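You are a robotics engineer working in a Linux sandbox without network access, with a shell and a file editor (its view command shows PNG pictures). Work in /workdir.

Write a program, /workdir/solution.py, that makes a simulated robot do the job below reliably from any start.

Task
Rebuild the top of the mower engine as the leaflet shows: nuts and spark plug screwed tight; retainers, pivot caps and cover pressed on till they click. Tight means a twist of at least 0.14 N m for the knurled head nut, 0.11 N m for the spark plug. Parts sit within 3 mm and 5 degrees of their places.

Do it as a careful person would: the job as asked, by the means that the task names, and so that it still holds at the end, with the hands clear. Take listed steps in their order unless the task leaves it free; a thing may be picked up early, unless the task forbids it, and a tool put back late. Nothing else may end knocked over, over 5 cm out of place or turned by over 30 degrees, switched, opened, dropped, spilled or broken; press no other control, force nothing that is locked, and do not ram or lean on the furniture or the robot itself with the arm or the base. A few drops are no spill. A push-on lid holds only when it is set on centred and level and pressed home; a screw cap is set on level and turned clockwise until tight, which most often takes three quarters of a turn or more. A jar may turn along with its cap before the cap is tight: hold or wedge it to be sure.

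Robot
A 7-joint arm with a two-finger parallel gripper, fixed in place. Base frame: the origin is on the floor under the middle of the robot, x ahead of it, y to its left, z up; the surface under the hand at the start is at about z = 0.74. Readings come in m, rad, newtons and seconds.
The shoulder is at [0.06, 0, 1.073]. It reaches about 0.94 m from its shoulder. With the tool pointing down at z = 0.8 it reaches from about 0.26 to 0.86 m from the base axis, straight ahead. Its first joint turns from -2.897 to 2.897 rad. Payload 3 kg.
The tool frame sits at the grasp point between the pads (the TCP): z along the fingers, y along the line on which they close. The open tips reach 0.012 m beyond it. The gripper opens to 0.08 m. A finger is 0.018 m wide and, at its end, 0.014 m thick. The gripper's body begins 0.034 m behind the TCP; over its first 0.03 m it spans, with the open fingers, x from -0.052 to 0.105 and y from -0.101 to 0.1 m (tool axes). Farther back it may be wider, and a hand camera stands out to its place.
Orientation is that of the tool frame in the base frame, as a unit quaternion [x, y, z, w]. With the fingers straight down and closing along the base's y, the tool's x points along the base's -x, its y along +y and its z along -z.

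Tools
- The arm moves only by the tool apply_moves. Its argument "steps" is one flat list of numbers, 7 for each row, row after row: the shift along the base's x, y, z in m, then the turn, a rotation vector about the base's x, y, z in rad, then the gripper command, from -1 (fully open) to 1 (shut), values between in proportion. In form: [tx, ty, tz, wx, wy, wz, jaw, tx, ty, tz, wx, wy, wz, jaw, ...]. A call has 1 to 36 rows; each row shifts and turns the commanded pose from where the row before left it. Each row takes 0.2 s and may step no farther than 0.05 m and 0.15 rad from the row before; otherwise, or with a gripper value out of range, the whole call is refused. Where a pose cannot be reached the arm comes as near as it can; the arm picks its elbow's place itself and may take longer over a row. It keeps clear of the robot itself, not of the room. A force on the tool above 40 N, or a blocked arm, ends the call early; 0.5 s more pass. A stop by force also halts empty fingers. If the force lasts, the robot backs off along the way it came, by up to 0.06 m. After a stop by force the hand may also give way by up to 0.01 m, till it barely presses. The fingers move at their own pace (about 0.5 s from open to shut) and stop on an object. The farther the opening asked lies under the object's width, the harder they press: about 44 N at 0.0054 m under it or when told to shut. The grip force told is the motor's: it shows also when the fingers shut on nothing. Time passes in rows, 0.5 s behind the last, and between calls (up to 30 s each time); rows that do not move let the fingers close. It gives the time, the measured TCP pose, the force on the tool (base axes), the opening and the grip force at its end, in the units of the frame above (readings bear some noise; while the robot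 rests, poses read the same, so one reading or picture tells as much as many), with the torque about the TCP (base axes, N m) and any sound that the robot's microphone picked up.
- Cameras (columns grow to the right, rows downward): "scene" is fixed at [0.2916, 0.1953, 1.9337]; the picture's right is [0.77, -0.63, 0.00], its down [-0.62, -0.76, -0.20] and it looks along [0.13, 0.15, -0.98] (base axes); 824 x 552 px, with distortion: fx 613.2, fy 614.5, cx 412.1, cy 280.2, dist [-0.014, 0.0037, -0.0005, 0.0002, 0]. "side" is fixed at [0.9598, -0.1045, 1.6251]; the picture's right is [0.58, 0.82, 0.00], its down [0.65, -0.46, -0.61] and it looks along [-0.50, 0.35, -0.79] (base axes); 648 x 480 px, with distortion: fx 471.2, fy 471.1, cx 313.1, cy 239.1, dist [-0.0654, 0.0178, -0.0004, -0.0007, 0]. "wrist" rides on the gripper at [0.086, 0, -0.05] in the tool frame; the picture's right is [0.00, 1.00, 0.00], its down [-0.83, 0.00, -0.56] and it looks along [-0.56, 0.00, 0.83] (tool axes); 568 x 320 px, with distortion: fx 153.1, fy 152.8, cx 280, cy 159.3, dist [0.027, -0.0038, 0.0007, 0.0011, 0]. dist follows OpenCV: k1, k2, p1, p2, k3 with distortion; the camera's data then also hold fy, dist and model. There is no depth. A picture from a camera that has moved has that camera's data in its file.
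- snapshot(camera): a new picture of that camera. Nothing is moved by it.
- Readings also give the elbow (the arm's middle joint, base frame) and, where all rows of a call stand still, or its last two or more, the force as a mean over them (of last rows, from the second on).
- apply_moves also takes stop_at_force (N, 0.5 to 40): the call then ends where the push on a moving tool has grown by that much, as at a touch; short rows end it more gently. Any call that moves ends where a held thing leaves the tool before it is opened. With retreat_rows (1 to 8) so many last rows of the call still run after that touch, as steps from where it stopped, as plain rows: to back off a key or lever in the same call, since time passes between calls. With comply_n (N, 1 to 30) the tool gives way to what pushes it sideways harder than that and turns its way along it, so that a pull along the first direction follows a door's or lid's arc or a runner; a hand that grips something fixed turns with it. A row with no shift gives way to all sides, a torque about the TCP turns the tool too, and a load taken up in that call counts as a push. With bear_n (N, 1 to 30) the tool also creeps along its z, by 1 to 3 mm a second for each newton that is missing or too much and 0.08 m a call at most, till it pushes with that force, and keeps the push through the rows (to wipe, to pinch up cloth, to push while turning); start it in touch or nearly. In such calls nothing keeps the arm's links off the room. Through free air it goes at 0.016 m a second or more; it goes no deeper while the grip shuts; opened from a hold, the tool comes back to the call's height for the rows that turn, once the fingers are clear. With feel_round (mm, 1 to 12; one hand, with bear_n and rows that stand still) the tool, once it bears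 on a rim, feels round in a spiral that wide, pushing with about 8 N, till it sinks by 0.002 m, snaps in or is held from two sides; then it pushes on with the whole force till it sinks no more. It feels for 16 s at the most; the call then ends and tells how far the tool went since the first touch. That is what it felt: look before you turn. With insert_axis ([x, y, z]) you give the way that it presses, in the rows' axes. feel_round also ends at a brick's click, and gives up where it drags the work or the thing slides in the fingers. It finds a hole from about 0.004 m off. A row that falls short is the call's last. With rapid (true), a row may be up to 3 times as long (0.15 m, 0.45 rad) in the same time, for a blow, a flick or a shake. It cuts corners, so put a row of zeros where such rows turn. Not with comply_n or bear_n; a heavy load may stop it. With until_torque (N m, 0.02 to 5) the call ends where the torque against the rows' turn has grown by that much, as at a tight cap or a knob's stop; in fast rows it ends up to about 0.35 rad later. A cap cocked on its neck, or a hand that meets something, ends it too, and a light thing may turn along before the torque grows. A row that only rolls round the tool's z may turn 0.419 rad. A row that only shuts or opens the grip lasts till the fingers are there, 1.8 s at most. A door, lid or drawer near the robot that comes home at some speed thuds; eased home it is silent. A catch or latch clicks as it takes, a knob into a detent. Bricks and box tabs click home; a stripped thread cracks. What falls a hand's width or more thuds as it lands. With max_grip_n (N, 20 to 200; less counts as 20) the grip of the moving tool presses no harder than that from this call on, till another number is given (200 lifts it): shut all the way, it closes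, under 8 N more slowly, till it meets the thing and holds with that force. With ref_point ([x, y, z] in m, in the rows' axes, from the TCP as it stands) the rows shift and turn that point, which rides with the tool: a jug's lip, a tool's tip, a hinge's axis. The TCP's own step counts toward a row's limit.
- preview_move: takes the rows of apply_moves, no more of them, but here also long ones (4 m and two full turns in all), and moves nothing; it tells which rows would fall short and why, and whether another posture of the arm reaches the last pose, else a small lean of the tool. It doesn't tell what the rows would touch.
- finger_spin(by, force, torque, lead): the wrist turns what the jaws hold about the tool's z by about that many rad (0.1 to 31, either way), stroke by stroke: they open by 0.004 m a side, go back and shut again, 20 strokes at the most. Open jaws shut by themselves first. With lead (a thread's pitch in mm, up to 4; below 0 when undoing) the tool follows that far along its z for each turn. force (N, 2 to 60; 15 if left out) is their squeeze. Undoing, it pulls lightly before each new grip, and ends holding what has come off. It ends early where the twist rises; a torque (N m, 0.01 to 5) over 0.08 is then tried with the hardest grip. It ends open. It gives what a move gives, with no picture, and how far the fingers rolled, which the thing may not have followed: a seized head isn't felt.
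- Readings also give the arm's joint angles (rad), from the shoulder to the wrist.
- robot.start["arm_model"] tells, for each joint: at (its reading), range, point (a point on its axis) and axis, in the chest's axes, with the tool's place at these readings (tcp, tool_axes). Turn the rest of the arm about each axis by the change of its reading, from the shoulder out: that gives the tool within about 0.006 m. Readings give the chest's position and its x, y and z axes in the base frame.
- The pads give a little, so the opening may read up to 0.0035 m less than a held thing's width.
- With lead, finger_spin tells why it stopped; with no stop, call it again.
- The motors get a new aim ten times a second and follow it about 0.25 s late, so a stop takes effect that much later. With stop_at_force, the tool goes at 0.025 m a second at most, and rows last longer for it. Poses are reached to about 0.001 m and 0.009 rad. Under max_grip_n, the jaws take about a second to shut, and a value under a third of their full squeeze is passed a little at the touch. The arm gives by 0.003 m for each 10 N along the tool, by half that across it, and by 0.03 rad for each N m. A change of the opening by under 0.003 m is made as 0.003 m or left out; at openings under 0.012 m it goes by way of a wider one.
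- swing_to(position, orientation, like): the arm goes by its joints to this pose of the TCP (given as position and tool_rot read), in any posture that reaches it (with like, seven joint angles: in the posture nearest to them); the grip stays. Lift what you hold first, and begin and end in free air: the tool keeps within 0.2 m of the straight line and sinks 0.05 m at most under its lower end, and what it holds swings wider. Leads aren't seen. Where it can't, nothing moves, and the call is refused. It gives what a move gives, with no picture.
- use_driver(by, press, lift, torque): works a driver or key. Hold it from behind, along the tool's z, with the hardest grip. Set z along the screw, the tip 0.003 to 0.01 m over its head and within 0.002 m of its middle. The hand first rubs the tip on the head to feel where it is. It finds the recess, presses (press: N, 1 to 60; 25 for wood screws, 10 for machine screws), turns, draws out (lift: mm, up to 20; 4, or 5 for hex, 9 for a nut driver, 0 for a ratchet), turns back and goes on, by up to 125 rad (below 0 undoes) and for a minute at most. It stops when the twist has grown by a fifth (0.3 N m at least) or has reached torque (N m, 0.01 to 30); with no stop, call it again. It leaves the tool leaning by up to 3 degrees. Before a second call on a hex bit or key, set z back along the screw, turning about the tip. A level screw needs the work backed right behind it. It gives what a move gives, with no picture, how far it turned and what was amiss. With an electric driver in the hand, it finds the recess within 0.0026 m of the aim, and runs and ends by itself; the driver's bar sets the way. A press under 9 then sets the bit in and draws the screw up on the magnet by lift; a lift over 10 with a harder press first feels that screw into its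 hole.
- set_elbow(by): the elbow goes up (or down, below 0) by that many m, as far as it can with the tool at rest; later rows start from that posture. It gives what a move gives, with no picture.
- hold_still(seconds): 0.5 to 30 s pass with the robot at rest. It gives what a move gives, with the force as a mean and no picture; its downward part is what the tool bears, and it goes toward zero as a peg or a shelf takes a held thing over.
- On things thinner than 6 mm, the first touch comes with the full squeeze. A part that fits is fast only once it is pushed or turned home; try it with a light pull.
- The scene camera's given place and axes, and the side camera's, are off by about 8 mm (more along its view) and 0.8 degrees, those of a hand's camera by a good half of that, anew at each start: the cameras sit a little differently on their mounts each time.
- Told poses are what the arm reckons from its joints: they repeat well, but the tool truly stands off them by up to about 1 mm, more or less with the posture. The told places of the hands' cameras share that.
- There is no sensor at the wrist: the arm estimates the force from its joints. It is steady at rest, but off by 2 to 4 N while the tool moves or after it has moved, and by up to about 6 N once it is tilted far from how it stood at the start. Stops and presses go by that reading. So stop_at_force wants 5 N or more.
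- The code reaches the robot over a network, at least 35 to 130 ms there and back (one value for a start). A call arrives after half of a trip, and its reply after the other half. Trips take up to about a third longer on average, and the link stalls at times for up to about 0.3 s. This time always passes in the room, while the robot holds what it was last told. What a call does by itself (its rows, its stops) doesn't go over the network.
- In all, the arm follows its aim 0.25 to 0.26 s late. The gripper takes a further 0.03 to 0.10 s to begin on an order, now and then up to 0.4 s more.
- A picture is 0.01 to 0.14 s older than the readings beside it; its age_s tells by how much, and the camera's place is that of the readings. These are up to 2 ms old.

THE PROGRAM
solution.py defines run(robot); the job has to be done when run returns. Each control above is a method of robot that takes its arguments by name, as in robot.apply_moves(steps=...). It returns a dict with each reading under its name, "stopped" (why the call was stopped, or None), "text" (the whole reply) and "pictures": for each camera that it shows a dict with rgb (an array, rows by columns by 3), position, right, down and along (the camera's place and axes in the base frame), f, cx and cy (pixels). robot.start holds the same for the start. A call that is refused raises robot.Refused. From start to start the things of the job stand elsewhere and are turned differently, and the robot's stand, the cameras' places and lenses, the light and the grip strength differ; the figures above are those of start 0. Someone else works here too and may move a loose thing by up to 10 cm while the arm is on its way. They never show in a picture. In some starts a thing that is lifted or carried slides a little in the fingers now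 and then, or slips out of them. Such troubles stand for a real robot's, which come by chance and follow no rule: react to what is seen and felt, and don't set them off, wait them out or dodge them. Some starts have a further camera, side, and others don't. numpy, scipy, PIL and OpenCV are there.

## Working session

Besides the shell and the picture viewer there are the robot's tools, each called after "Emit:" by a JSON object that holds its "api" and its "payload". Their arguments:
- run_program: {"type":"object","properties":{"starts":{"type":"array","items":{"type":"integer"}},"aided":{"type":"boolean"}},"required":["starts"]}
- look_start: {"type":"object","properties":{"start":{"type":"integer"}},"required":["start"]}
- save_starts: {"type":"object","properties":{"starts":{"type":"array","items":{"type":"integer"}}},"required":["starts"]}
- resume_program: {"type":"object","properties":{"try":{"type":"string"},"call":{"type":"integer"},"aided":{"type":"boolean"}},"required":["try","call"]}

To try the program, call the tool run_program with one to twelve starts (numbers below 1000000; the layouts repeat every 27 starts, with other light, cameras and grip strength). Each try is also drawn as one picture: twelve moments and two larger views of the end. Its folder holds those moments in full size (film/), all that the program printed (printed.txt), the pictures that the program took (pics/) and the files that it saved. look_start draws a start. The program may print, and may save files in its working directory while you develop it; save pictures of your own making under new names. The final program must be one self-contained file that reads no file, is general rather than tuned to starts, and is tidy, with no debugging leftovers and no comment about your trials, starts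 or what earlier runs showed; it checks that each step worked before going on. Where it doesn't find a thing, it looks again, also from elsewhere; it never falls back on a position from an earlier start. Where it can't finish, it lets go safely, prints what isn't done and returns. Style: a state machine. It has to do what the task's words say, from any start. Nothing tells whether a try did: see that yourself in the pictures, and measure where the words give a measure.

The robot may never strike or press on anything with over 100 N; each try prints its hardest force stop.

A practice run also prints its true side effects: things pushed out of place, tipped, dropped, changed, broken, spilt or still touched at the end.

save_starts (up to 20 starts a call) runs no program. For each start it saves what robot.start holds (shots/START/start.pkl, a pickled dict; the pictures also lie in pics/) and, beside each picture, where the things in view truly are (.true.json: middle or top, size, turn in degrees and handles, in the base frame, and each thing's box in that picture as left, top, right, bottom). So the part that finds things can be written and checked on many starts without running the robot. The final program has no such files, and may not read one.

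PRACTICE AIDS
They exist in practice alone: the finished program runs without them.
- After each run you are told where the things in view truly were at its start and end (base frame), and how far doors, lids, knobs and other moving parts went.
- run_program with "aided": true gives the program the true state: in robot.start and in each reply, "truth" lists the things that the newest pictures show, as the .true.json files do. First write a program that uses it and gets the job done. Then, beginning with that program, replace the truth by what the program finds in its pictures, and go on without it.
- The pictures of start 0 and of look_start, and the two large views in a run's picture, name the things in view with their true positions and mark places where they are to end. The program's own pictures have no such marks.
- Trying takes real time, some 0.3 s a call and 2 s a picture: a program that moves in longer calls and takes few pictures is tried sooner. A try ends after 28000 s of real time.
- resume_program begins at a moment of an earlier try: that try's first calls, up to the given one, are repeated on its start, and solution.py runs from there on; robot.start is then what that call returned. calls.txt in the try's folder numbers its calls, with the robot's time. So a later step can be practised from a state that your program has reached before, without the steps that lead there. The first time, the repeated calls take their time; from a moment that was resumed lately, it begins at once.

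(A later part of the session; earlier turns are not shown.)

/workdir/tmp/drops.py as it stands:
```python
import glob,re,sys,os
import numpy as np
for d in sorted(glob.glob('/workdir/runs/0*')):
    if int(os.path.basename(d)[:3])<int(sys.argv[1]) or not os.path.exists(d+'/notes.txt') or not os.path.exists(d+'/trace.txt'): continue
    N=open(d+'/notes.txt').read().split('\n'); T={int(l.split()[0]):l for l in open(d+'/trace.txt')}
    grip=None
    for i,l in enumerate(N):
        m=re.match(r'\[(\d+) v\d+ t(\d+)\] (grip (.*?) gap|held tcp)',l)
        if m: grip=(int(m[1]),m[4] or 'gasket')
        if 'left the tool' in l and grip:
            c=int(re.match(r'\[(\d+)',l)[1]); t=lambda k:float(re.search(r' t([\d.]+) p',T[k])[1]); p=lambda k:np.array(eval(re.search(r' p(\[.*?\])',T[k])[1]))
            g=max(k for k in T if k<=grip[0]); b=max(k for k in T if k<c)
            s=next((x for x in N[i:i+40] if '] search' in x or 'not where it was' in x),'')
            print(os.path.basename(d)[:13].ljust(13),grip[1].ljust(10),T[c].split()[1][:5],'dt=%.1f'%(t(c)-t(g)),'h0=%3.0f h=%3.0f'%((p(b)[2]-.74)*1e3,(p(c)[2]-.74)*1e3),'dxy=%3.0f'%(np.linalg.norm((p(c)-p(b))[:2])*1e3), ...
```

Emit:
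{"api": "run_program", "payload": {"starts": [108,109,110,115,116,124,129,130,95,93,86,22], "aided": true}}

```text
start 108: the program ran to its end; ended at 3838 s after 1999 calls; force stops 0; side effects: eng spring1 on the floor; picture: runs/067_start108/film.png
truly, at the start (base frame, m): copper head gasket middle [0.352, 0.639, 0.755], turned -45.0 degrees; cylinder head middle [0.282, 0.479, 0.78], turned 61.0 degrees; push rod middle [0.792, 0.309, 0.808], turned -55.0 degrees; valve spring middle [0.792, 0.112, 0.75], turned -63.0 degrees; rocker arm middle [0.493, 0.662, 0.745], turned -95.0 degrees; push rod middle [0.821, 0.265, 0.808], turned -55.0 degrees; valve spring middle [0.622, 0.263, 0.75], turned -72.0 degrees; rocker arm middle [0.112, 0.561, 0.745], turned -97.0 degrees; knurled head nut middle [0.645, 0.06, 0.749], turned 83.0 degrees; knurled head nut middle [0.571, 0.204, 0.749], turned 74.0 degrees; knurled head nut middle [0.703, 0.12, 0.749], turned -41.0 degrees; knurled head nut middle [0.389, 0.279, 0.749], turned 146.0 degrees; spark plug middle [0.472, 0.281, 0.75], turned -160.0 degrees; spring retainer middle [0.594, 0.497, 0.744], turned -80.0 degrees; spring retainer middle [0.773, 0.195, 0.744], turned 91.0 degrees; red pivot cap middle [0.69, 0.368, 0.748], turned 101.0 degrees
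truly, at the end (base frame, m): copper head gasket middle [0.492, 0.422, 0.901], turned -45.0 degrees; cylinder head middle [0.492, 0.422, 0.942], turned -45.0 degrees; push rod middle [0.792, 0.309, 0.808], turned -55.0 degrees; valve spring middle [0.497, 0.403, 0.945], turned -65.0 degrees; rocker arm middle [0.493, 0.662, 0.745], turned -95.0 degrees; push rod middle [0.821, 0.265, 0.808], turned -55.0 degrees; valve spring middle [0.998, -0.932, 0.01], turned 163.0 degrees; rocker arm middle [0.112, 0.561, 0.745], turned -97.0 degrees; knurled head nut middle [0.543, 0.404, 0.944], turned -121.0 degrees; knurled head nut middle [0.429, 0.426, 0.944], turned -138.0 degrees; knurled head nut middle [0.496, 0.358, 0.944], turned 115.0 degrees; knurled head nut middle [0.475, 0.472, 0.944], turned -48.0 degrees; spark plug middle [0.461, 0.391, 0.958], turned -175.0 degrees; spring retainer middle [0.646, 0.174, 0.744], turned -153.0 degrees; spring retainer middle [0.773, 0.195, 0.744], turned 91.0 degrees; red pivot cap middle [0.69, 0.368, 0.748], turned 101.0 degrees
Trouble: the load slipped out of the fingers.
Trouble: the load slipped out of the fingers.
Trouble: the spring is not where it was.
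Trouble: no spring is in sight.
Trouble: no spring is in sight.
Trouble: no spring is in sight.
Trouble: no spring is in sight.
Trouble: no spring is in sight.
Trouble: no spring is in sight.
Trouble: no spring is in sight.
Trouble: no spring is in sight.
Trouble: no spring is in sight.
Trouble: no spring is in sight.
Trouble: no spring is in sight.
Trouble: no spring is in sight.
Trouble: no spring is in sight.
Trouble: no spring is in sight.
Trouble: no spring is in sight.
Not done: spring, retainer, retainer, push rod, push rod, rocker, rocker, pivot cap, pivot cap, cover.

start 109: the program ran to its end; ended at 2233 s after 1203 calls; force stops 0; side effects: none; picture: runs/067_start109/film.png
truly, at the start (base frame, m): copper head gasket middle [0.602, 0.422, 0.755], turned -98.0 degrees; cylinder head middle [0.445, 0.407, 0.78], turned -93.0 degrees; push rod middle [0.645, -0.057, 0.808], turned -82.0 degrees; valve spring middle [0.63, -0.195, 0.75], turned 171.0 degrees; rocker arm middle [0.379, 0.65, 0.745], turned -133.0 degrees; push rod middle [0.651, -0.109, 0.808], turned -82.0 degrees; valve spring middle [0.474, -0.031, 0.75], turned -6.0 degrees; rocker arm middle [0.42, 0.261, 0.745], turned 174.0 degrees; knurled head nut middle [0.56, 0.028, 0.749], turned 115.0 degrees; knurled head nut middle [0.552, -0.074, 0.749], turned -113.0 degrees; knurled head nut middle [0.475, -0.227, 0.749], turned -165.0 degrees; knurled head nut middle [0.349, 0.083, 0.749], turned 63.0 degrees; spark plug middle [0.697, 0.106, 0.75], turned 115.0 degrees; spring retainer middle [0.364, 0.142, 0.744], turned 81.0 degrees; spring retainer middle [0.409, 0.097, 0.744], turned 92.0 degrees; red pivot cap middle [0.557, -0.209, 0.748], turned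 95.0 degrees
truly, at the end (base frame, m): copper head gasket middle [0.547, 0.201, 0.901], turned -89.0 degrees; cylinder head middle [0.548, 0.201, 0.942], turned -90.0 degrees; push rod middle [0.592, 0.184, 0.903], turned -91.0 degrees; valve spring middle [0.537, 0.185, 0.945], turned -174.0 degrees; rocker arm middle [0.564, 0.184, 0.971], turned 89.0 degrees; push rod middle [0.59, 0.216, 0.903], turned -91.0 degrees; valve spring middle [0.537, 0.216, 0.945], turned 150.0 degrees; rocker arm middle [0.564, 0.217, 0.971], turned 89.0 degrees; knurled head nut middle [0.504, 0.248, 0.944], turned 46.0 degrees; knurled head nut middle [0.57, 0.248, 0.944], turned 45.0 degrees; knurled head nut middle [0.504, 0.152, 0.944], turned 93.0 degrees; knurled head nut middle [0.57, 0.152, 0.944], turned -150.0 degrees; spark plug middle [0.504, 0.201, 0.958], turned -170.0 degrees; spring retainer middle [0.538, 0.217, 0.96], turned 156.0 degrees; spring retainer middle [0.537, 0.185, 0.96], turned 66.0 degrees; red pivot cap middle [0.564, 0.185, 0.978], turned -176.0 degrees
Trouble: the load slipped out of the fingers.
Trouble: the load slipped out of the fingers.
Trouble: the retainer does not go on.
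Trouble: the retainer does not go on.
The engine's top is rebuilt.

start 110: the program ran to its end; ended at 2391 s after 1321 calls; force stops 0; side effects: none; picture: runs/067_start110/film.png
truly, at the start (base frame, m): copper head gasket middle [0.754, 0.218, 0.755], turned -101.0 degrees; cylinder head middle [0.573, 0.184, 0.78], turned 51.0 degrees; push rod middle [0.855, -0.284, 0.808], turned -111.0 degrees; valve spring middle [0.747, -0.151, 0.75], turned 159.0 degrees; rocker arm middle [0.782, 0.427, 0.745], turned 1.0 degrees; push rod middle [0.835, -0.333, 0.808], turned -111.0 degrees; valve spring middle [0.545, -0.155, 0.75], turned -154.0 degrees; rocker arm middle [0.634, 0.499, 0.745], turned 131.0 degrees; knurled head nut middle [0.578, -0.387, 0.749], turned 160.0 degrees; knurled head nut middle [0.549, 0.014, 0.749], turned -110.0 degrees; knurled head nut middle [0.585, -0.343, 0.749], turned 153.0 degrees; knurled head nut middle [0.678, -0.248, 0.749], turned 52.0 degrees; spark plug middle [0.627, -0.147, 0.75], turned -75.0 degrees; spring retainer middle [0.677, -0.349, 0.744], turned 23.0 degrees; spring retainer middle [0.524, -0.359, 0.744], turned 109.0 degrees; red pivot cap middle [0.541, -0.267, 0.748], turned -44.0 degrees
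truly, at the end (base frame, m): copper head gasket middle [0.697, 0.0, 0.901], turned -90.0 degrees; cylinder head middle [0.698, 0.0, 0.942], turned -90.0 degrees; push rod middle [0.741, -0.017, 0.903], turned -89.0 degrees; valve spring middle [0.688, 0.015, 0.945], turned -70.0 degrees; rocker arm middle [0.714, 0.015, 0.971], turned -90.0 degrees; push rod middle [0.742, 0.017, 0.903], turned -83.0 degrees; valve spring middle [0.688, -0.017, 0.945], turned 159.0 degrees; rocker arm middle [0.715, -0.017, 0.971], turned -90.0 degrees; knurled head nut middle [0.72, -0.048, 0.944], turned -73.0 degrees; knurled head nut middle [0.654, -0.048, 0.944], turned 3.0 degrees; knurled head nut middle [0.72, 0.048, 0.944], turned -136.0 degrees; knurled head nut middle [0.654, 0.048, 0.944], turned 76.0 degrees; spark plug middle [0.654, 0.0, 0.958], turned 139.0 degrees; spring retainer middle [0.688, 0.016, 0.96], turned 67.0 degrees; spring retainer middle [0.688, -0.016, 0.96], turned 67.0 degrees; red pivot cap middle [0.715, -0.016, 0.978], turned 45.0 degrees
Trouble: the load slipped out of the fingers.
Trouble: the load slipped out of the fingers.
Trouble: the load slipped out of the fingers.
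Trouble: the load slipped out of the fingers.
The engine's top is rebuilt.

start 115: the program ran to its end; ended at 2291 s after 1276 calls; force stops 0; side effects: none; picture: runs/067_start115/film.png
truly, at the start (base frame, m): copper head gasket middle [0.219, 0.649, 0.755], turned -54.0 degrees; cylinder head middle [0.056, 0.56, 0.78], turned -17.0 degrees; push rod middle [0.599, 0.321, 0.808], turned -39.0 degrees; valve spring middle [0.496, 0.193, 0.75], turned -144.0 degrees; rocker arm middle [0.022, 0.799, 0.745], turned -59.0 degrees; push rod middle [0.639, 0.287, 0.808], turned -39.0 degrees; valve spring middle [0.19, 0.338, 0.75], turned -85.0 degrees; rocker arm middle [0.165, 0.797, 0.745], turned -50.0 degrees; knurled head nut middle [0.348, 0.28, 0.749], turned -128.0 degrees; knurled head nut middle [0.176, 0.401, 0.749], turned 161.0 degrees; knurled head nut middle [0.568, 0.238, 0.749], turned 146.0 degrees; knurled head nut middle [0.596, 0.207, 0.749], turned -75.0 degrees; spark plug middle [0.483, 0.491, 0.75], turned -111.0 degrees; spring retainer middle [0.297, 0.284, 0.744], turned -127.0 degrees; spring retainer middle [0.667, 0.233, 0.744], turned 15.0 degrees; red pivot cap middle [0.237, 0.35, 0.748], turned 122.0 degrees
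truly, at the end (base frame, m): copper head gasket middle [0.317, 0.457, 0.901], turned -45.0 degrees; cylinder head middle [0.316, 0.458, 0.942], turned -45.0 degrees; push rod middle [0.358, 0.478, 0.903], turned -45.0 degrees; valve spring middle [0.298, 0.462, 0.945], turned 171.0 degrees; rocker arm middle [0.317, 0.481, 0.971], turned -45.0 degrees; push rod middle [0.335, 0.501, 0.903], turned -45.0 degrees; valve spring middle [0.321, 0.439, 0.945], turned -138.0 degrees; rocker arm middle [0.34, 0.458, 0.971], turned 135.0 degrees; knurled head nut middle [0.298, 0.508, 0.944], turned -83.0 degrees; knurled head nut middle [0.252, 0.461, 0.944], turned -62.0 degrees; knurled head nut middle [0.32, 0.393, 0.944], turned -133.0 degrees; knurled head nut middle [0.366, 0.44, 0.944], turned 66.0 degrees; spark plug middle [0.285, 0.427, 0.958], turned -159.0 degrees; spring retainer middle [0.321, 0.44, 0.96], turned 127.0 degrees; spring retainer middle [0.298, 0.462, 0.96], turned 113.0 degrees; red pivot cap middle [0.317, 0.481, 0.978], turned -151.0 degrees
Trouble: a swing was stopped.
Trouble: the load slipped out of the fingers.
Trouble: the load slipped out of the fingers.
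Trouble: the load slipped out of the fingers.
Trouble: the load slipped out of the fingers.
Trouble: the load slipped out of the fingers.
The engine's top is rebuilt.

start 116: the program ran to its end; ended at 3275 s after 1680 calls; force stops 0; side effects: none; picture: runs/067_start116/film.png
truly, at the start (base frame, m): copper head gasket middle [0.5, 0.654, 0.755], turned -97.0 degrees; cylinder head middle [0.295, 0.591, 0.78], turned -85.0 degrees; push rod middle [0.495, 0.126, 0.808], turned -71.0 degrees; valve spring middle [0.63, 0.381, 0.75], turned 129.0 degrees; rocker arm middle [0.392, 0.641, 0.745], turned 15.0 degrees; push rod middle [0.51, 0.076, 0.808], turned -71.0 degrees; valve spring middle [0.315, 0.323, 0.75], turned -33.0 degrees; rocker arm middle [0.656, 0.436, 0.745], turned -109.0 degrees; knurled head nut middle [0.31, 0.187, 0.749], turned -180.0 degrees; knurled head nut middle [0.584, 0.337, 0.749], turned -119.0 degrees; knurled head nut middle [0.388, -0.028, 0.749], turned -100.0 degrees; knurled head nut middle [0.609, 0.167, 0.749], turned -116.0 degrees; spark plug middle [0.601, 0.262, 0.75], turned 27.0 degrees; spring retainer middle [0.335, 0.25, 0.744], turned -14.0 degrees; spring retainer middle [0.337, -0.053, 0.744], turned 31.0 degrees; red pivot cap middle [0.335, 0.042, 0.748], turned 14.0 degrees
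truly, at the end (base frame, m): copper head gasket middle [0.447, 0.4, 0.901], turned -90.0 degrees; cylinder head middle [0.448, 0.4, 0.942], turned -90.0 degrees; push rod middle [0.491, 0.384, 0.903], turned -89.0 degrees; valve spring middle [0.438, 0.416, 0.945], turned 173.0 degrees; rocker arm middle [0.465, 0.383, 0.971], turned 90.0 degrees; push rod middle [0.492, 0.415, 0.903], turned 135.0 degrees; valve spring middle [0.438, 0.383, 0.945], turned -123.0 degrees; rocker arm middle [0.465, 0.416, 0.971], turned 90.0 degrees; knurled head nut middle [0.47, 0.352, 0.944], turned -95.0 degrees; knurled head nut middle [0.404, 0.448, 0.944], turned -5.0 degrees; knurled head nut middle [0.404, 0.352, 0.944], turned 11.0 degrees; knurled head nut middle [0.47, 0.448, 0.944], turned -49.0 degrees; spark plug middle [0.404, 0.4, 0.958], turned -162.0 degrees; spring retainer middle [0.438, 0.416, 0.96], turned -23.0 degrees; spring retainer middle [0.438, 0.384, 0.96], turned -22.0 degrees; red pivot cap middle [0.465, 0.416, 0.978], turned 110.0 degrees
Trouble: the arm finds no way to swing.
Trouble: the push rod does not go into its hole.
Trouble: the push rod does not go into its hole.
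Trouble: the push rod does not go into its hole.
Trouble: the push rod does not go down into its place.
Trouble: the push rod does not go into its hole.
Trouble: the push rod does not go into its hole.
Trouble: the push rod does not go into its hole.
Trouble: the push rod does not go into its hole.
Trouble: the push rod does not go into its hole.
Trouble: the load slipped out of the fingers.
Trouble: a swing was stopped.
The engine's top is rebuilt.

start 124: the program ran to its end; ended at 3873 s after 2041 calls; force stops 0; side effects: none; picture: runs/067_start124/film.png
truly, at the start (base frame, m): copper head gasket middle [0.297, 0.677, 0.755], turned -33.0 degrees; cylinder head middle [0.146, 0.537, 0.78], turned -60.0 degrees; push rod middle [0.64, 0.289, 0.808], turned -54.0 degrees; valve spring middle [0.214, 0.42, 0.75], turned 37.0 degrees; rocker arm middle [0.242, 0.816, 0.745], turned 105.0 degrees; push rod middle [0.669, 0.246, 0.808], turned -54.0 degrees; valve spring middle [0.723, 0.212, 0.75], turned -121.0 degrees; rocker arm middle [0.159, 0.75, 0.745], turned 76.0 degrees; knurled head nut middle [0.524, 0.184, 0.749], turned -122.0 degrees; knurled head nut middle [0.571, 0.428, 0.749], turned -121.0 degrees; knurled head nut middle [0.552, 0.256, 0.749], turned -95.0 degrees; knurled head nut middle [0.351, 0.278, 0.749], turned 136.0 degrees; spark plug middle [0.574, 0.361, 0.75], turned -47.0 degrees; spring retainer middle [0.611, 0.013, 0.744], turned 5.0 degrees; spring retainer middle [0.57, 0.156, 0.744], turned 39.0 degrees; red pivot cap middle [0.477, 0.568, 0.748], turned 104.0 degrees
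truly, at the end (base frame, m): copper head gasket middle [0.386, 0.458, 0.901], turned -45.0 degrees; cylinder head middle [0.388, 0.458, 0.942], turned -45.0 degrees; push rod middle [0.429, 0.477, 0.903], turned -45.0 degrees; valve spring middle [0.368, 0.462, 0.945], turned 68.0 degrees; rocker arm middle [0.242, 0.816, 0.745], turned 105.0 degrees; push rod middle [0.435, 0.32, 0.743], turned 142.0 degrees; valve spring middle [0.392, 0.439, 0.945], turned 167.0 degrees; rocker arm middle [0.699, -0.051, 0.745], turned -95.0 degrees; knurled head nut middle [0.437, 0.44, 0.944], turned 16.0 degrees; knurled head nut middle [0.322, 0.461, 0.944], turned 41.0 degrees; knurled head nut middle [0.39, 0.393, 0.944], turned 61.0 degrees; knurled head nut middle [0.369, 0.508, 0.944], turned -135.0 degrees; spark plug middle [0.356, 0.426, 0.958], turned -159.0 degrees; spring retainer middle [0.392, 0.439, 0.96], turned 6.0 degrees; spring retainer middle [0.369, 0.462, 0.96], turned 21.0 degrees; red pivot cap middle [0.477, 0.568, 0.748], turned 104.0 degrees
Trouble: the load slipped out of the fingers.
Trouble: the load slipped out of the fingers.
Trouble: the push rod cannot be reached.
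Trouble: the push rod cannot be reached.
Trouble: the fingers did not close on the push rod as they should.
Trouble: the push rod cannot be reached.
Trouble: the push rod cannot be reached.
Trouble: the push rod is not where it was.
Trouble: the push rod cannot be reached.
Trouble: the push rod is not where it was.
Trouble: the push rod is not where it was.
Trouble: the push rod is not where it was.
Trouble: the push rod cannot be reached.
Trouble: the push rod is not where it was.
Trouble: the push rod is not where it was.
Trouble: the push rod cannot be reached.
Trouble: the push rod is not where it was.
Trouble: the push rod cannot be reached.
Not done: push rod, rocker, rocker, pivot cap, pivot cap, cover.

start 129: the program ran to its end; ended at 2572 s after 1364 calls; force stops 2, the hardest at 40 N; side effects: none; picture: runs/067_start129/film.png
truly, at the start (base frame, m): copper head gasket middle [0.395, 0.555, 0.755], turned -64.0 degrees; cylinder head middle [0.24, 0.427, 0.78], turned -53.0 degrees; push rod middle [0.733, 0.193, 0.808], turned -45.0 degrees; valve spring middle [0.744, 0.065, 0.75], turned -127.0 degrees; rocker arm middle [0.235, 0.824, 0.745], turned 3.0 degrees; push rod middle [0.769, 0.154, 0.808], turned -45.0 degrees; valve spring middle [0.713, 0.023, 0.75], turned 139.0 degrees; rocker arm middle [0.311, 0.663, 0.745], turned -30.0 degrees; knurled head nut middle [0.707, 0.428, 0.749], turned 14.0 degrees; knurled head nut middle [0.579, 0.005, 0.749], turned 105.0 degrees; knurled head nut middle [0.615, 0.193, 0.749], turned -68.0 degrees; knurled head nut middle [0.643, 0.28, 0.749], turned 164.0 degrees; spark plug middle [0.807, 0.184, 0.75], turned 22.0 degrees; spring retainer middle [0.625, 0.073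, 0.744], turned 13.0 degrees; spring retainer middle [0.77, 0.324, 0.744], turned -80.0 degrees; red pivot cap middle [0.651, 0.408, 0.748], turned -93.0 degrees
truly, at the end (base frame, m): copper head gasket middle [0.492, 0.352, 0.901], turned -45.0 degrees; cylinder head middle [0.493, 0.351, 0.942], turned -46.0 degrees; push rod middle [0.535, 0.371, 0.903], turned -61.0 degrees; valve spring middle [0.475, 0.356, 0.945], turned -82.0 degrees; push rod middle [0.513, 0.393, 0.903], turned -50.0 degrees; valve spring middle [0.498, 0.333, 0.945], turned 138.0 degrees; rocker arm middle [0.517, 0.352, 0.971], turned 134.0 degrees; knurled head nut middle [0.475, 0.402, 0.944], turned 20.0 degrees; knurled head nut middle [0.543, 0.334, 0.944], turned -73.0 degrees; knurled head nut middle [0.496, 0.287, 0.944], turned 0.0 degrees; knurled head nut middle [0.429, 0.355, 0.944], turned 1.0 degrees; spark plug middle [0.462, 0.321, 0.958], turned -176.0 degrees; spring retainer middle [0.498, 0.333, 0.959], turned -23.0 degrees; spring retainer middle [0.475, 0.356, 0.96], turned -51.0 degrees; red pivot cap middle [0.494, 0.375, 0.978], turned 58.0 degrees; red pivot cap middle [0.517, 0.352, 0.978], turned 18.0 degrees
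Trouble: the load slipped out of the fingers.
Trouble: the load slipped out of the fingers.
Trouble: the load slipped out of the fingers.
Trouble: the load slipped out of the fingers.
Trouble: the retainer does not click home.
Trouble: the load slipped out of the fingers.
Trouble: the retainer does not click home.
Trouble: the load slipped out of the fingers.
The engine's top is rebuilt.

start 130: the program ran to its end; ended at 4584 s after 2356 calls; force stops 0; side effects: none; picture: runs/067_start130/film.png
truly, at the start (base frame, m): copper head gasket middle [0.171, 0.592, 0.755], turned -44.0 degrees; cylinder head middle [0.001, 0.665, 0.78], turned 40.0 degrees; push rod middle [0.58, 0.33, 0.808], turned -13.0 degrees; valve spring middle [0.393, 0.147, 0.75], turned 37.0 degrees; rocker arm middle [0.268, 0.657, 0.745], turned -126.0 degrees; push rod middle [0.631, 0.318, 0.808], turned -13.0 degrees; valve spring middle [0.422, 0.315, 0.75], turned -4.0 degrees; rocker arm middle [0.135, 0.774, 0.745], turned -21.0 degrees; knurled head nut middle [0.543, 0.085, 0.749], turned -165.0 degrees; knurled head nut middle [0.465, 0.288, 0.749], turned 32.0 degrees; knurled head nut middle [0.213, 0.307, 0.749], turned -20.0 degrees; knurled head nut middle [0.308, 0.245, 0.749], turned -125.0 degrees; spark plug middle [0.674, 0.37, 0.75], turned 45.0 degrees; spring retainer middle [0.517, 0.23, 0.744], turned 177.0 degrees; spring retainer middle [0.464, 0.501, 0.744], turned -167.0 degrees; red pivot cap middle [0.578, 0.117, 0.748], turned -64.0 degrees
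truly, at the end (base frame, m): copper head gasket middle [0.316, 0.458, 0.901], turned -45.0 degrees; cylinder head middle [0.316, 0.458, 0.942], turned -45.0 degrees; push rod middle [0.58, 0.33, 0.808], turned -13.0 degrees; valve spring middle [0.321, 0.441, 0.945], turned -110.0 degrees; rocker arm middle [0.268, 0.657, 0.745], turned -126.0 degrees; push rod middle [0.631, 0.318, 0.808], turned -13.0 degrees; valve spring middle [0.298, 0.464, 0.945], turned 129.0 degrees; rocker arm middle [0.135, 0.774, 0.745], turned -21.0 degrees; knurled head nut middle [0.366, 0.44, 0.944], turned -135.0 degrees; knurled head nut middle [0.298, 0.508, 0.944], turned 42.0 degrees; knurled head nut middle [0.252, 0.461, 0.944], turned -95.0 degrees; knurled head nut middle [0.32, 0.393, 0.944], turned -88.0 degrees; spark plug middle [0.285, 0.427, 0.958], turned -157.0 degrees; spring retainer middle [0.321, 0.44, 0.96], turned 176.0 degrees; spring retainer middle [0.316, 0.455, 0.946], turned 1.0 degrees; red pivot cap middle [0.578, 0.117, 0.748], turned -64.0 degrees
Trouble: the load slipped out of the fingers.
Trouble: the load slipped out of the fingers.
Trouble: the load slipped out of the fingers.
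Trouble: the load slipped out of the fingers.
Trouble: the retainer keeps moving.
Trouble: the fingers did not close on the retainer as they should.
Trouble: the fingers did not close on the retainer as they should.
Trouble: the retainer keeps moving.
Trouble: the fingers did not close on the retainer as they should.
Trouble: the fingers did not close on the retainer as they should.
Trouble: the fingers did not close on the retainer as they should.
Trouble: the fingers did not close on the retainer as they should.
Trouble: the retainer does not go on.
Trouble: the retainer is not in its place.
Trouble: no retainer is in sight.
Trouble: no retainer is in sight.
Trouble: no retainer is in sight.
Trouble: no retainer is in sight.
Trouble: no retainer is in sight.
Trouble: no retainer is in sight.
Not done: retainer, push rod, push rod, rocker, rocker, pivot cap, pivot cap, cover.

start 95: the program ran to its end; ended at 2323 s after 1268 calls; force stops 0; side effects: none; picture: runs/067_start95/film.png
truly, at the start (base frame, m): copper head gasket middle [0.362, 0.643, 0.755], turned -51.0 degrees; cylinder head middle [0.196, 0.551, 0.78], turned -101.0 degrees; push rod middle [0.698, 0.239, 0.808], turned -52.0 degrees; valve spring middle [0.582, 0.303, 0.75], turned 174.0 degrees; rocker arm middle [0.147, 0.755, 0.745], turned -154.0 degrees; push rod middle [0.729, 0.197, 0.808], turned -52.0 degrees; valve spring middle [0.829, 0.155, 0.75], turned -177.0 degrees; rocker arm middle [0.237, 0.753, 0.745], turned -96.0 degrees; knurled head nut middle [0.547, 0.199, 0.749], turned 156.0 degrees; knurled head nut middle [0.586, 0.094, 0.749], turned 91.0 degrees; knurled head nut middle [0.577, 0.154, 0.749], turned -144.0 degrees; knurled head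 nut middle [0.591, 0.232, 0.749], turned -25.0 degrees; spark plug middle [0.511, 0.127, 0.75], turned -65.0 degrees; spring retainer middle [0.837, 0.257, 0.744], turned 70.0 degrees; spring retainer middle [0.829, 0.343, 0.744], turned 171.0 degrees; red pivot cap middle [0.361, 0.365, 0.748], turned -65.0 degrees
truly, at the end (base frame, m): copper head gasket middle [0.457, 0.458, 0.901], turned -45.0 degrees; cylinder head middle [0.458, 0.458, 0.942], turned -45.0 degrees; push rod middle [0.5, 0.476, 0.903], turned -45.0 degrees; valve spring middle [0.44, 0.461, 0.945], turned 174.0 degrees; rocker arm middle [0.459, 0.482, 0.971], turned 135.0 degrees; push rod middle [0.478, 0.5, 0.903], turned -55.0 degrees; valve spring middle [0.463, 0.44, 0.945], turned -131.0 degrees; rocker arm middle [0.482, 0.458, 0.971], turned 135.0 degrees; knurled head nut middle [0.44, 0.508, 0.944], turned -43.0 degrees; knurled head nut middle [0.508, 0.44, 0.944], turned -67.0 degrees; knurled head nut middle [0.461, 0.393, 0.944], turned 16.0 degrees; knurled head nut middle [0.393, 0.461, 0.944], turned 88.0 degrees; spark plug middle [0.427, 0.427, 0.958], turned -171.0 degrees; spring retainer middle [0.462, 0.439, 0.96], turned 167.0 degrees; spring retainer middle [0.44, 0.462, 0.96], turned 158.0 degrees; red pivot cap middle [0.481, 0.458, 0.978], turned 26.0 degrees
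Trouble: the load slipped out of the fingers.
Trouble: the nut does not lie as it did.
Trouble: the load slipped out of the fingers.
Trouble: the load slipped out of the fingers.
The engine's top is rebuilt.

start 93: the program ran to its end; ended at 4197 s after 2097 calls; force stops 0; side effects: none; picture: runs/067_start93/film.png
truly, at the start (base frame, m): copper head gasket middle [0.795, 0.163, 0.755], turned -106.0 degrees; cylinder head middle [0.563, 0.13, 0.78], turned -174.0 degrees; push rod middle [0.796, -0.328, 0.808], turned -72.0 degrees; valve spring middle [0.717, -0.484, 0.75], turned -2.0 degrees; rocker arm middle [0.577, 0.45, 0.745], turned -63.0 degrees; push rod middle [0.81, -0.379, 0.808], turned -73.0 degrees; valve spring middle [0.609, -0.215, 0.75], turned -101.0 degrees; rocker arm middle [0.839, 0.291, 0.745], turned 18.0 degrees; knurled head nut middle [0.535, -0.015, 0.749], turned 24.0 degrees; knurled head nut middle [0.697, -0.225, 0.749], turned 153.0 degrees; knurled head nut middle [0.583, -0.354, 0.749], turned -89.0 degrees; knurled head nut middle [0.626, -0.396, 0.749], turned -29.0 degrees; spark plug middle [0.854, -0.355, 0.75], turned -171.0 degrees; spring retainer middle [0.528, -0.092, 0.744], turned -74.0 degrees; spring retainer middle [0.616, -0.513, 0.744], turned -23.0 degrees; red pivot cap middle [0.76, -0.214, 0.748], turned -126.0 degrees
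truly, at the end (base frame, m): copper head gasket middle [0.697, -0.05, 0.901], turned -90.0 degrees; cylinder head middle [0.697, -0.05, 0.942], turned -90.0 degrees; push rod middle [0.742, -0.034, 0.903], turned -12.0 degrees; valve spring middle [0.687, -0.035, 0.945], turned 9.0 degrees; rocker arm middle [0.714, -0.067, 0.971], turned 91.0 degrees; push rod middle [0.741, -0.066, 0.903], turned -90.0 degrees; valve spring middle [0.687, -0.067, 0.945], turned -146.0 degrees; rocker arm middle [0.714, -0.034, 0.971], turned 91.0 degrees; knurled head nut middle [0.654, -0.098, 0.944], turned -176.0 degrees; knurled head nut middle [0.72, -0.098, 0.944], turned -67.0 degrees; knurled head nut middle [0.654, -0.002, 0.944], turned 105.0 degrees; knurled head nut middle [0.72, -0.002, 0.944], turned -1.0 degrees; spark plug middle [0.653, -0.051, 0.958], turned -159.0 degrees; spring retainer middle [0.687, -0.066, 0.96], turned -88.0 degrees; spring retainer middle [0.687, -0.034, 0.96], turned 23.0 degrees; red pivot cap middle [0.714, -0.066, 0.978], turned -31.0 degrees
Trouble: the load slipped out of the fingers.
Trouble: the load slipped out of the fingers.
Trouble: the load slipped out of the fingers.
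Trouble: the load slipped out of the fingers.
Trouble: the push rod does not lie as it did.
Trouble: the fingers did not close on the push rod as they should.
Trouble: the fingers did not close on the push rod as they should.
Trouble: the load slipped out of the fingers.
Trouble: a swing was stopped.
The engine's top is rebuilt.

start 86: the program ran to its end; ended at 2450 s after 1323 calls; force stops 0; side effects: none; picture: runs/067_start86/film.png
truly, at the start (base frame, m): copper head gasket middle [0.745, 0.125, 0.755], turned -90.0 degrees; cylinder head middle [0.587, 0.19, 0.78], turned -56.0 degrees; push rod middle [0.719, -0.414, 0.808], turned -95.0 degrees; valve spring middle [0.552, -0.259, 0.75], turned -64.0 degrees; rocker arm middle [0.577, 0.053, 0.745], turned 72.0 degrees; push rod middle [0.713, -0.466, 0.808], turned -95.0 degrees; valve spring middle [0.505, -0.244, 0.75], turned -97.0 degrees; rocker arm middle [0.556, 0.324, 0.745], turned 80.0 degrees; knurled head nut middle [0.595, -0.253, 0.749], turned 114.0 degrees; knurled head nut middle [0.645, -0.385, 0.749], turned -179.0 degrees; knurled head nut middle [0.531, -0.337, 0.749], turned 115.0 degrees; knurled head nut middle [0.531, -0.55, 0.749], turned 135.0 degrees; spark plug middle [0.59, -0.073, 0.75], turned 178.0 degrees; spring retainer middle [0.628, -0.49, 0.744], turned -158.0 degrees; spring retainer middle [0.807, -0.279, 0.744], turned -19.0 degrees; red pivot cap middle [0.821, -0.207, 0.748], turned -1.0 degrees
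truly, at the end (base frame, m): copper head gasket middle [0.696, -0.1, 0.901], turned -90.0 degrees; cylinder head middle [0.697, -0.101, 0.942], turned -90.0 degrees; push rod middle [0.741, -0.084, 0.903], turned 117.0 degrees; valve spring middle [0.687, -0.118, 0.945], turned -111.0 degrees; rocker arm middle [0.714, -0.117, 0.971], turned -90.0 degrees; push rod middle [0.741, -0.116, 0.903], turned -89.0 degrees; valve spring middle [0.687, -0.085, 0.945], turned -52.0 degrees; rocker arm middle [0.715, -0.085, 0.971], turned -89.0 degrees; knurled head nut middle [0.72, -0.052, 0.944], turned -175.0 degrees; knurled head nut middle [0.72, -0.148, 0.944], turned -49.0 degrees; knurled head nut middle [0.654, -0.148, 0.944], turned -134.0 degrees; knurled head nut middle [0.654, -0.052, 0.944], turned -113.0 degrees; spark plug middle [0.653, -0.101, 0.958], turned 141.0 degrees; spring retainer middle [0.688, -0.117, 0.96], turned 158.0 degrees; red pivot cap middle [0.714, -0.085, 0.978], turned 12.0 degrees; valve cover middle [0.713, -0.101, 0.971], turned 90.0 degrees
Trouble: the load slipped out of the fingers.
Trouble: the push rod is not where it was.
Trouble: the push rod has fallen back.
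Trouble: the load slipped out of the fingers.
The engine's top is rebuilt.

start 22: the program ran to its end; ended at 2375 s after 1278 calls; force stops 1, the hardest at 40 N; side effects: none; picture: runs/067_start22/film.png
truly, at the start (base frame, m): copper head gasket middle [0.171, 0.592, 0.755], turned -44.0 degrees; cylinder head middle [0.001, 0.665, 0.78], turned 40.0 degrees; push rod middle [0.58, 0.331, 0.808], turned -13.0 degrees; valve spring middle [0.393, 0.147, 0.75], turned 37.0 degrees; rocker arm middle [0.268, 0.657, 0.745], turned -126.0 degrees; push rod middle [0.631, 0.318, 0.808], turned -13.0 degrees; valve spring middle [0.421, 0.316, 0.75], turned -4.0 degrees; rocker arm middle [0.135, 0.774, 0.745], turned -21.0 degrees; knurled head nut middle [0.543, 0.085, 0.749], turned -165.0 degrees; knurled head nut middle [0.465, 0.288, 0.749], turned 32.0 degrees; knurled head nut middle [0.213, 0.307, 0.749], turned -20.0 degrees; knurled head nut middle [0.308, 0.245, 0.749], turned -125.0 degrees; spark plug middle [0.674, 0.37, 0.75], turned 45.0 degrees; spring retainer middle [0.517, 0.23, 0.744], turned 177.0 degrees; spring retainer middle [0.464, 0.501, 0.744], turned -167.0 degrees; red pivot cap middle [0.578, 0.117, 0.748], turned -64.0 degrees
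truly, at the end (base frame, m): copper head gasket middle [0.316, 0.458, 0.901], turned -45.0 degrees; cylinder head middle [0.316, 0.459, 0.942], turned -45.0 degrees; push rod middle [0.358, 0.477, 0.903], turned -45.0 degrees; valve spring middle [0.32, 0.441, 0.945], turned 7.0 degrees; rocker arm middle [0.316, 0.482, 0.971], turned 135.0 degrees; push rod middle [0.336, 0.501, 0.903], turned -45.0 degrees; valve spring middle [0.297, 0.463, 0.945], turned 57.0 degrees; rocker arm middle [0.34, 0.459, 0.971], turned 135.0 degrees; knurled head nut middle [0.366, 0.44, 0.944], turned -29.0 degrees; knurled head nut middle [0.32, 0.393, 0.944], turned 121.0 degrees; knurled head nut middle [0.252, 0.461, 0.944], turned -131.0 degrees; knurled head nut middle [0.298, 0.508, 0.944], turned -27.0 degrees; spark plug middle [0.285, 0.428, 0.958], turned -160.0 degrees; spring retainer middle [0.32, 0.44, 0.96], turned 113.0 degrees; red pivot cap middle [0.339, 0.459, 0.978], turned 66.0 degrees; red pivot cap middle [0.317, 0.482, 0.978], turned 113.0 degrees
Trouble: the load slipped out of the fingers.
Trouble: the load slipped out of the fingers.
Trouble: the load slipped out of the fingers.
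The engine's top is rebuilt.
```

```bash
cd /workdir; python tmp/drops.py 67 | cut -c1-200; grep -n "spring" runs/067_start108/notes.txt | head -3; awk '/== PREPARE spring/{c++} c>=2' runs/067_start108/notes.txt | head -40 | cut -c1-180
```

```text
067_start108  spring     apply dt=1.3 h0= 24 h= 73 dxy=  1 search spring moved=11.9 at=(204.9,9.4,-160.0) tilt=0.00
067_start108  spring     apply dt=4.0 h0= 54 h=185 dxy=  0 TROUBLE the spring is not where it was 
067_start109  head       apply dt=21.4 h0=372 h=224 dxy=  0 search head moved=10.6 at=(538.9,12.0,-160.0) tilt=0.00
067_start109  nut        apply dt=1.7 h0= 19 h= 66 dxy= 17 search nut moved=22.7 at=(216.4,37.9,-160.0) tilt=0.00
067_start110  head       apply dt=4.1 h0= 98 h= 98 dxy=100 search head moved=43.6 at=(468.5,-84.5,-160.0) tilt=0.00
067_start110  head       apply dt=1.3 h0= 48 h= 98 dxy=  1 search head moved=5.3 at=(466.6,-89.6,-160.0) tilt=0.00
067_start110  spring     apply dt=12.2 h0=347 h= 70 dxy=  2 search spring moved=28.8 at=(-230.0,-96.0,-160.0) tilt=0.00
067_start110  spring     apply dt=4.0 h0= 54 h=165 dxy= 30 search spring moved=72.6 at=(-213.4,-160.4,-160.0) tilt=0.00
067_start115  nut        swing dt=8.0 h0=343 h=343 dxy=  1 search nut moved=2.5 at=(-61.3,-131.0,-160.0) tilt=0.00
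067_start115  rocker     apply dt=1.5 h0= 16 h= 65 dxy=  9 search rocker moved=6.0 at=(-341.5,134.6,-160.0) tilt=0.00
067_start115  rocker     apply dt=5.4 h0= 65 h= 65 dxy=218 search rocker moved=1.91 at=(-273.9,-91.1,-160.0) tilt=0.00
067_start115  rocker     apply dt=2.9 h0= 64 h=107 dxy=  0 search rocker moved=2.4 at=(-272.6,-93.1,-160.0) tilt=0.00
067_start115  rocker     apply dt=1.2 h0= 14 h= 65 dxy=  0 search rocker moved=29.8 at=(-246.2,-107.6,-160.0) tilt=0.00
067_start115  rocker     apply dt=1.7 h0= 14 h= 64 dxy=  1 search rocker moved=21.9 at=(-267.1,-100.2,-160.0) tilt=0.00
067_start116  rocker     apply dt=16.0 h0=340 h=264 dxy=  0 search rocker moved=0.67 at=(176.1,229.3,-160.0) tilt=0.00
067_start116  pivot cap  swing dt=28.0 h0=345 h=343 dxy=  1 search pivot cap moved=1.15 at=(299.1,234.7,-160.0) tilt=0.00
067_start124  retainer   apply dt=6.1 h0= 64 h=106 dxy= 16 search retainer moved=11.3 at=(215.8,-40.4,-160.0) tilt=0.00
067_start124  push rod   apply dt=13.5 h0=449 h=448 dxy=146 search push rod moved=197.8 at=(136.9,-55.5,-165.8) tilt=5.2
067_start129  rocker     apply dt=1.6 h0= 14 h= 64 dxy=  0 search rocker moved=0.68 at=(-349.2,98.5,-160.0) tilt=0.00
067_start129  rocker     apply dt=4.2 h0= 65 h= 64 dxy= 95 search rocker moved=60.4 at=(-357.1,54.4,-160.0) tilt=0.00
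067_start129  retainer   apply dt=12.6 h0=338 h=338 dxy=152 search retainer moved=336.8 at=(398.2,-41.8,-160.0) tilt=0.00
067_start129  retainer   apply dt=8.4 h0=110 h=338 dxy=  7 search retainer moved=4.4 at=(151.4,119.9,-160.0) tilt=0.00
067_start129  retainer   apply dt=42.5 h0=274 h= 72 dxy=  1 search retainer moved=0.28 at=(228.2,-110.7,-160.0) tilt=0.00
067_start129  pivot cap  apply dt=11.9 h0=345 h= 69 dxy=  1 search pivot cap moved=0.82 at=(269.1,-70.2,-160.0) tilt=0.00
067_start130  nut        apply dt=6.4 h0= 68 h=189 dxy=  0 search nut moved=8.8 at=(-222.2,-113.7,-160.0) tilt=0.00
067_start130  spring     apply dt=3.8 h0= 73 h= 73 dxy= 82 search spring moved=32.0 at=(232.0,-129.7,-160.0) tilt=0.00
067_start130  spring     apply dt=1.2 h0= 23 h= 71 dxy=  1 search spring moved=0.33 at=(509.1,-140.6,-160.0) tilt=0.00
067_start130  retainer   apply dt=16.5 h0=341 h=221 dxy=  1 search retainer moved=365.8 at=(662.7,-37.0,-160.0) tilt=0.00
067_start22   gasket     apply dt=2.3 h0=100 h=140 dxy=  0 search gasket moved=56.0 at=(-267.3,-4.6,-160.0) tilt=0.00
067_start22   nut        apply dt=4.0 h0= 68 h= 68 dxy=110 search nut moved=35.7 at=(354.6,-67.8,-160.0) tilt=0.00
067_start22   rocker     apply dt=1.2 h0= 14 h= 62 dxy=  1 search rocker moved=3.8 at=(-175.5,120.8,-160.0) tilt=0.00
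067_start86   push rod   apply dt=5.2 h0=189 h=189 dxy=103 TROUBLE the push rod is not where it was 
067_start86   rocker     apply dt=8.5 h0= 64 h=313 dxy=  1 search rocker moved=0.58 at=(-212.0,-58.3,-160.0) tilt=0.00
067_start93   spark plug apply dt=1.4 h0= 17 h= 60 dxy= 10 search spark plug moved=20.3 at=(186.6,154.7,-160.0) tilt=0.00
067_start93   nut        apply dt=1.3 h0= 21 h= 64 dxy= 12 search nut moved=6.4 at=(184.7,10.1,-160.0) tilt=0.00
067_start93   nut        apply dt=5.4 h0= 66 h=111 dxy=195 search nut moved=13.3 at=(122.7,-135.5,-160.0) tilt=0.00
067_start93   spring     apply dt=7.8 h0= 72 h=117 dxy=130 search spring moved=40.4 at=(146.2,-49.1,-160.0) tilt=0.00
067_start93   push rod   apply dt=1.5 h0=129 h=179 dxy=  9 search push rod moved=125.8 at=(328.1,124.1,-137.5) tilt=0.12
067_start93   rocker     swing dt=10.9 h0=339 h=340 dxy=  0 search rocker moved=0.31 at=(-201.8,-15.6,-160.0) tilt=0.00
067_start95   nut        apply dt=1.3 h0= 17 h= 68 dxy=  0 search nut moved=14.9 at=(251.0,-49.9,-160.0) tilt=0.00
067_start95   cover      apply dt=5.8 h0=100 h=100 dxy=227 search cover moved=8.5 at=(-187.6,-26.4,-160.0) tilt=0.00
067_start95   cover      apply dt=7.4 h0=120 h=319 dxy=  0 search cover moved=3.3 at=(-255.9,-86.4,-160.0) tilt=0.00
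206:[823 v53 t1446] == PREPARE spring cpu=31.1 wall=679.1
207:[823 v53 t1446] == FETCH spring cpu=31.1 wall=679.1
208:[827 v54 t1454] sight spring match=1.00 seen=1.00 share=0.99 moved=1.10
[846 v57 t1488] == PREPARE spring cpu=32.4 wall=691.0
[846 v57 t1488] == FETCH spring cpu=32.4 wall=691.0
[850 v58 t1496] sight spring match=1.00 seen=1.00 share=0.94 moved=1.23
[854 v58 t1503] grip spring gap=18.5 force=39.3 miss=(-0.22,-0.00,0.30) cost=0.00
[855 v58 t1504] == MOUNT spring cpu=32.6 wall=695.5
[855 v58 t1504] carry lift=0 far=224.5 got=216
[857 v58 t1512] over ok=1 far=201.2
[859 v58 t1517] arrived off=0.18
[862 v59 t1520] load spring held=0.93 match=0.57 seen=0.54 slide=2.8
[866 v59 t1529] lower above=0.10 off=(0.31,0.31) force=(0.40,-1.80,-2.1)
[868 v59 t1532] == FASTEN spring cpu=32.7 wall=709.7
[868 v59 t1532] == CHECK spring cpu=32.7 wall=709.7
[869 v60 t1532] inspect spring None 0 match=0.69 seen=1.00 at=(0.15,-0.23,0.00) turn=0.00 share=0.80
[869 v60 t1532] == PREPARE spring cpu=32.8 wall=710.2
[869 v60 t1532] == FETCH spring cpu=32.8 wall=710.2
[869 v60 t1532] relocate spring at=(204.0,-0.60,-150.4)
[873 v61 t1541] sight spring match=0.84 seen=1.00 share=0.86 moved=0.16
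[878 v61 t1548] grip spring gap=19.6 force=39.1 miss=(0.14,0.00,-0.15) cost=15.0
[879 v61 t1550] carry lift=0 far=216.7 got=228
[881 v61 t1558] over ok=1 far=0.50
[883 v61 t1563] arrived off=0.10
[889 v61 t1574] == FETCH spring cpu=33.2 wall=731.1
[891 v62 t1578] sight spring match=0.88 seen=1.00 share=0.86 moved=2.1
[896 v62 t1585] grip spring gap=18.5 force=38.9 miss=(0.14,0.00,-0.01) cost=0
[898 v62 t1589] !! {'stopped': 'stopped in row 9: the held thing left the tool; the commanded pose is now the measured one', 'heard': 'thud', 'stopped in row 9': 'the held thing le
[898 v62 t1589] TROUBLE the load slipped out of the fingers 
[898 v62 t1589] == RECOVER spring cpu=33.3 wall=735.5
[899 v62 t1590] !! {'heard': 'thud, thud, thud, thud'}
[902 v63 t1596] TROUBLE the spring is not where it was 
[902 v63 t1596] == RECOVER spring cpu=33.5 wall=737.6
[903 v63 t1600] == SURVEY spring cpu=33.5 wall=738.3
[931 v70 t1644] slow cpu=6.6 effort=7
[935 v71 t1660] holder match=0.96 seen=1.00 moved=(-0.22,-0.41,0.00)
[935 v71 t1660] slot match=0.99 seen=1.00 lean=(4.2,-0.56,-0.16)
[935 v71 t1660] slot match=1.00 seen=1.00 lean=(-0.80,-3.3,-0.01)
[971 v80 t1724] slow cpu=10.1 effort=7
[975 v81 t1744] holder match=0.98 seen=1.00 moved=(-0.33,0.12,0.00)
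[975 v81 t1744] slot match=0.99 seen=1.00 lean=(4.2,-0.81,-0.14)
[975 v81 t1744] slot match=1.00 seen=1.00 lean=(-0.91,-3.6,-0.01)
[975 v81 t1744] == PREPARE spring cpu=53.5 wall=801.5
```

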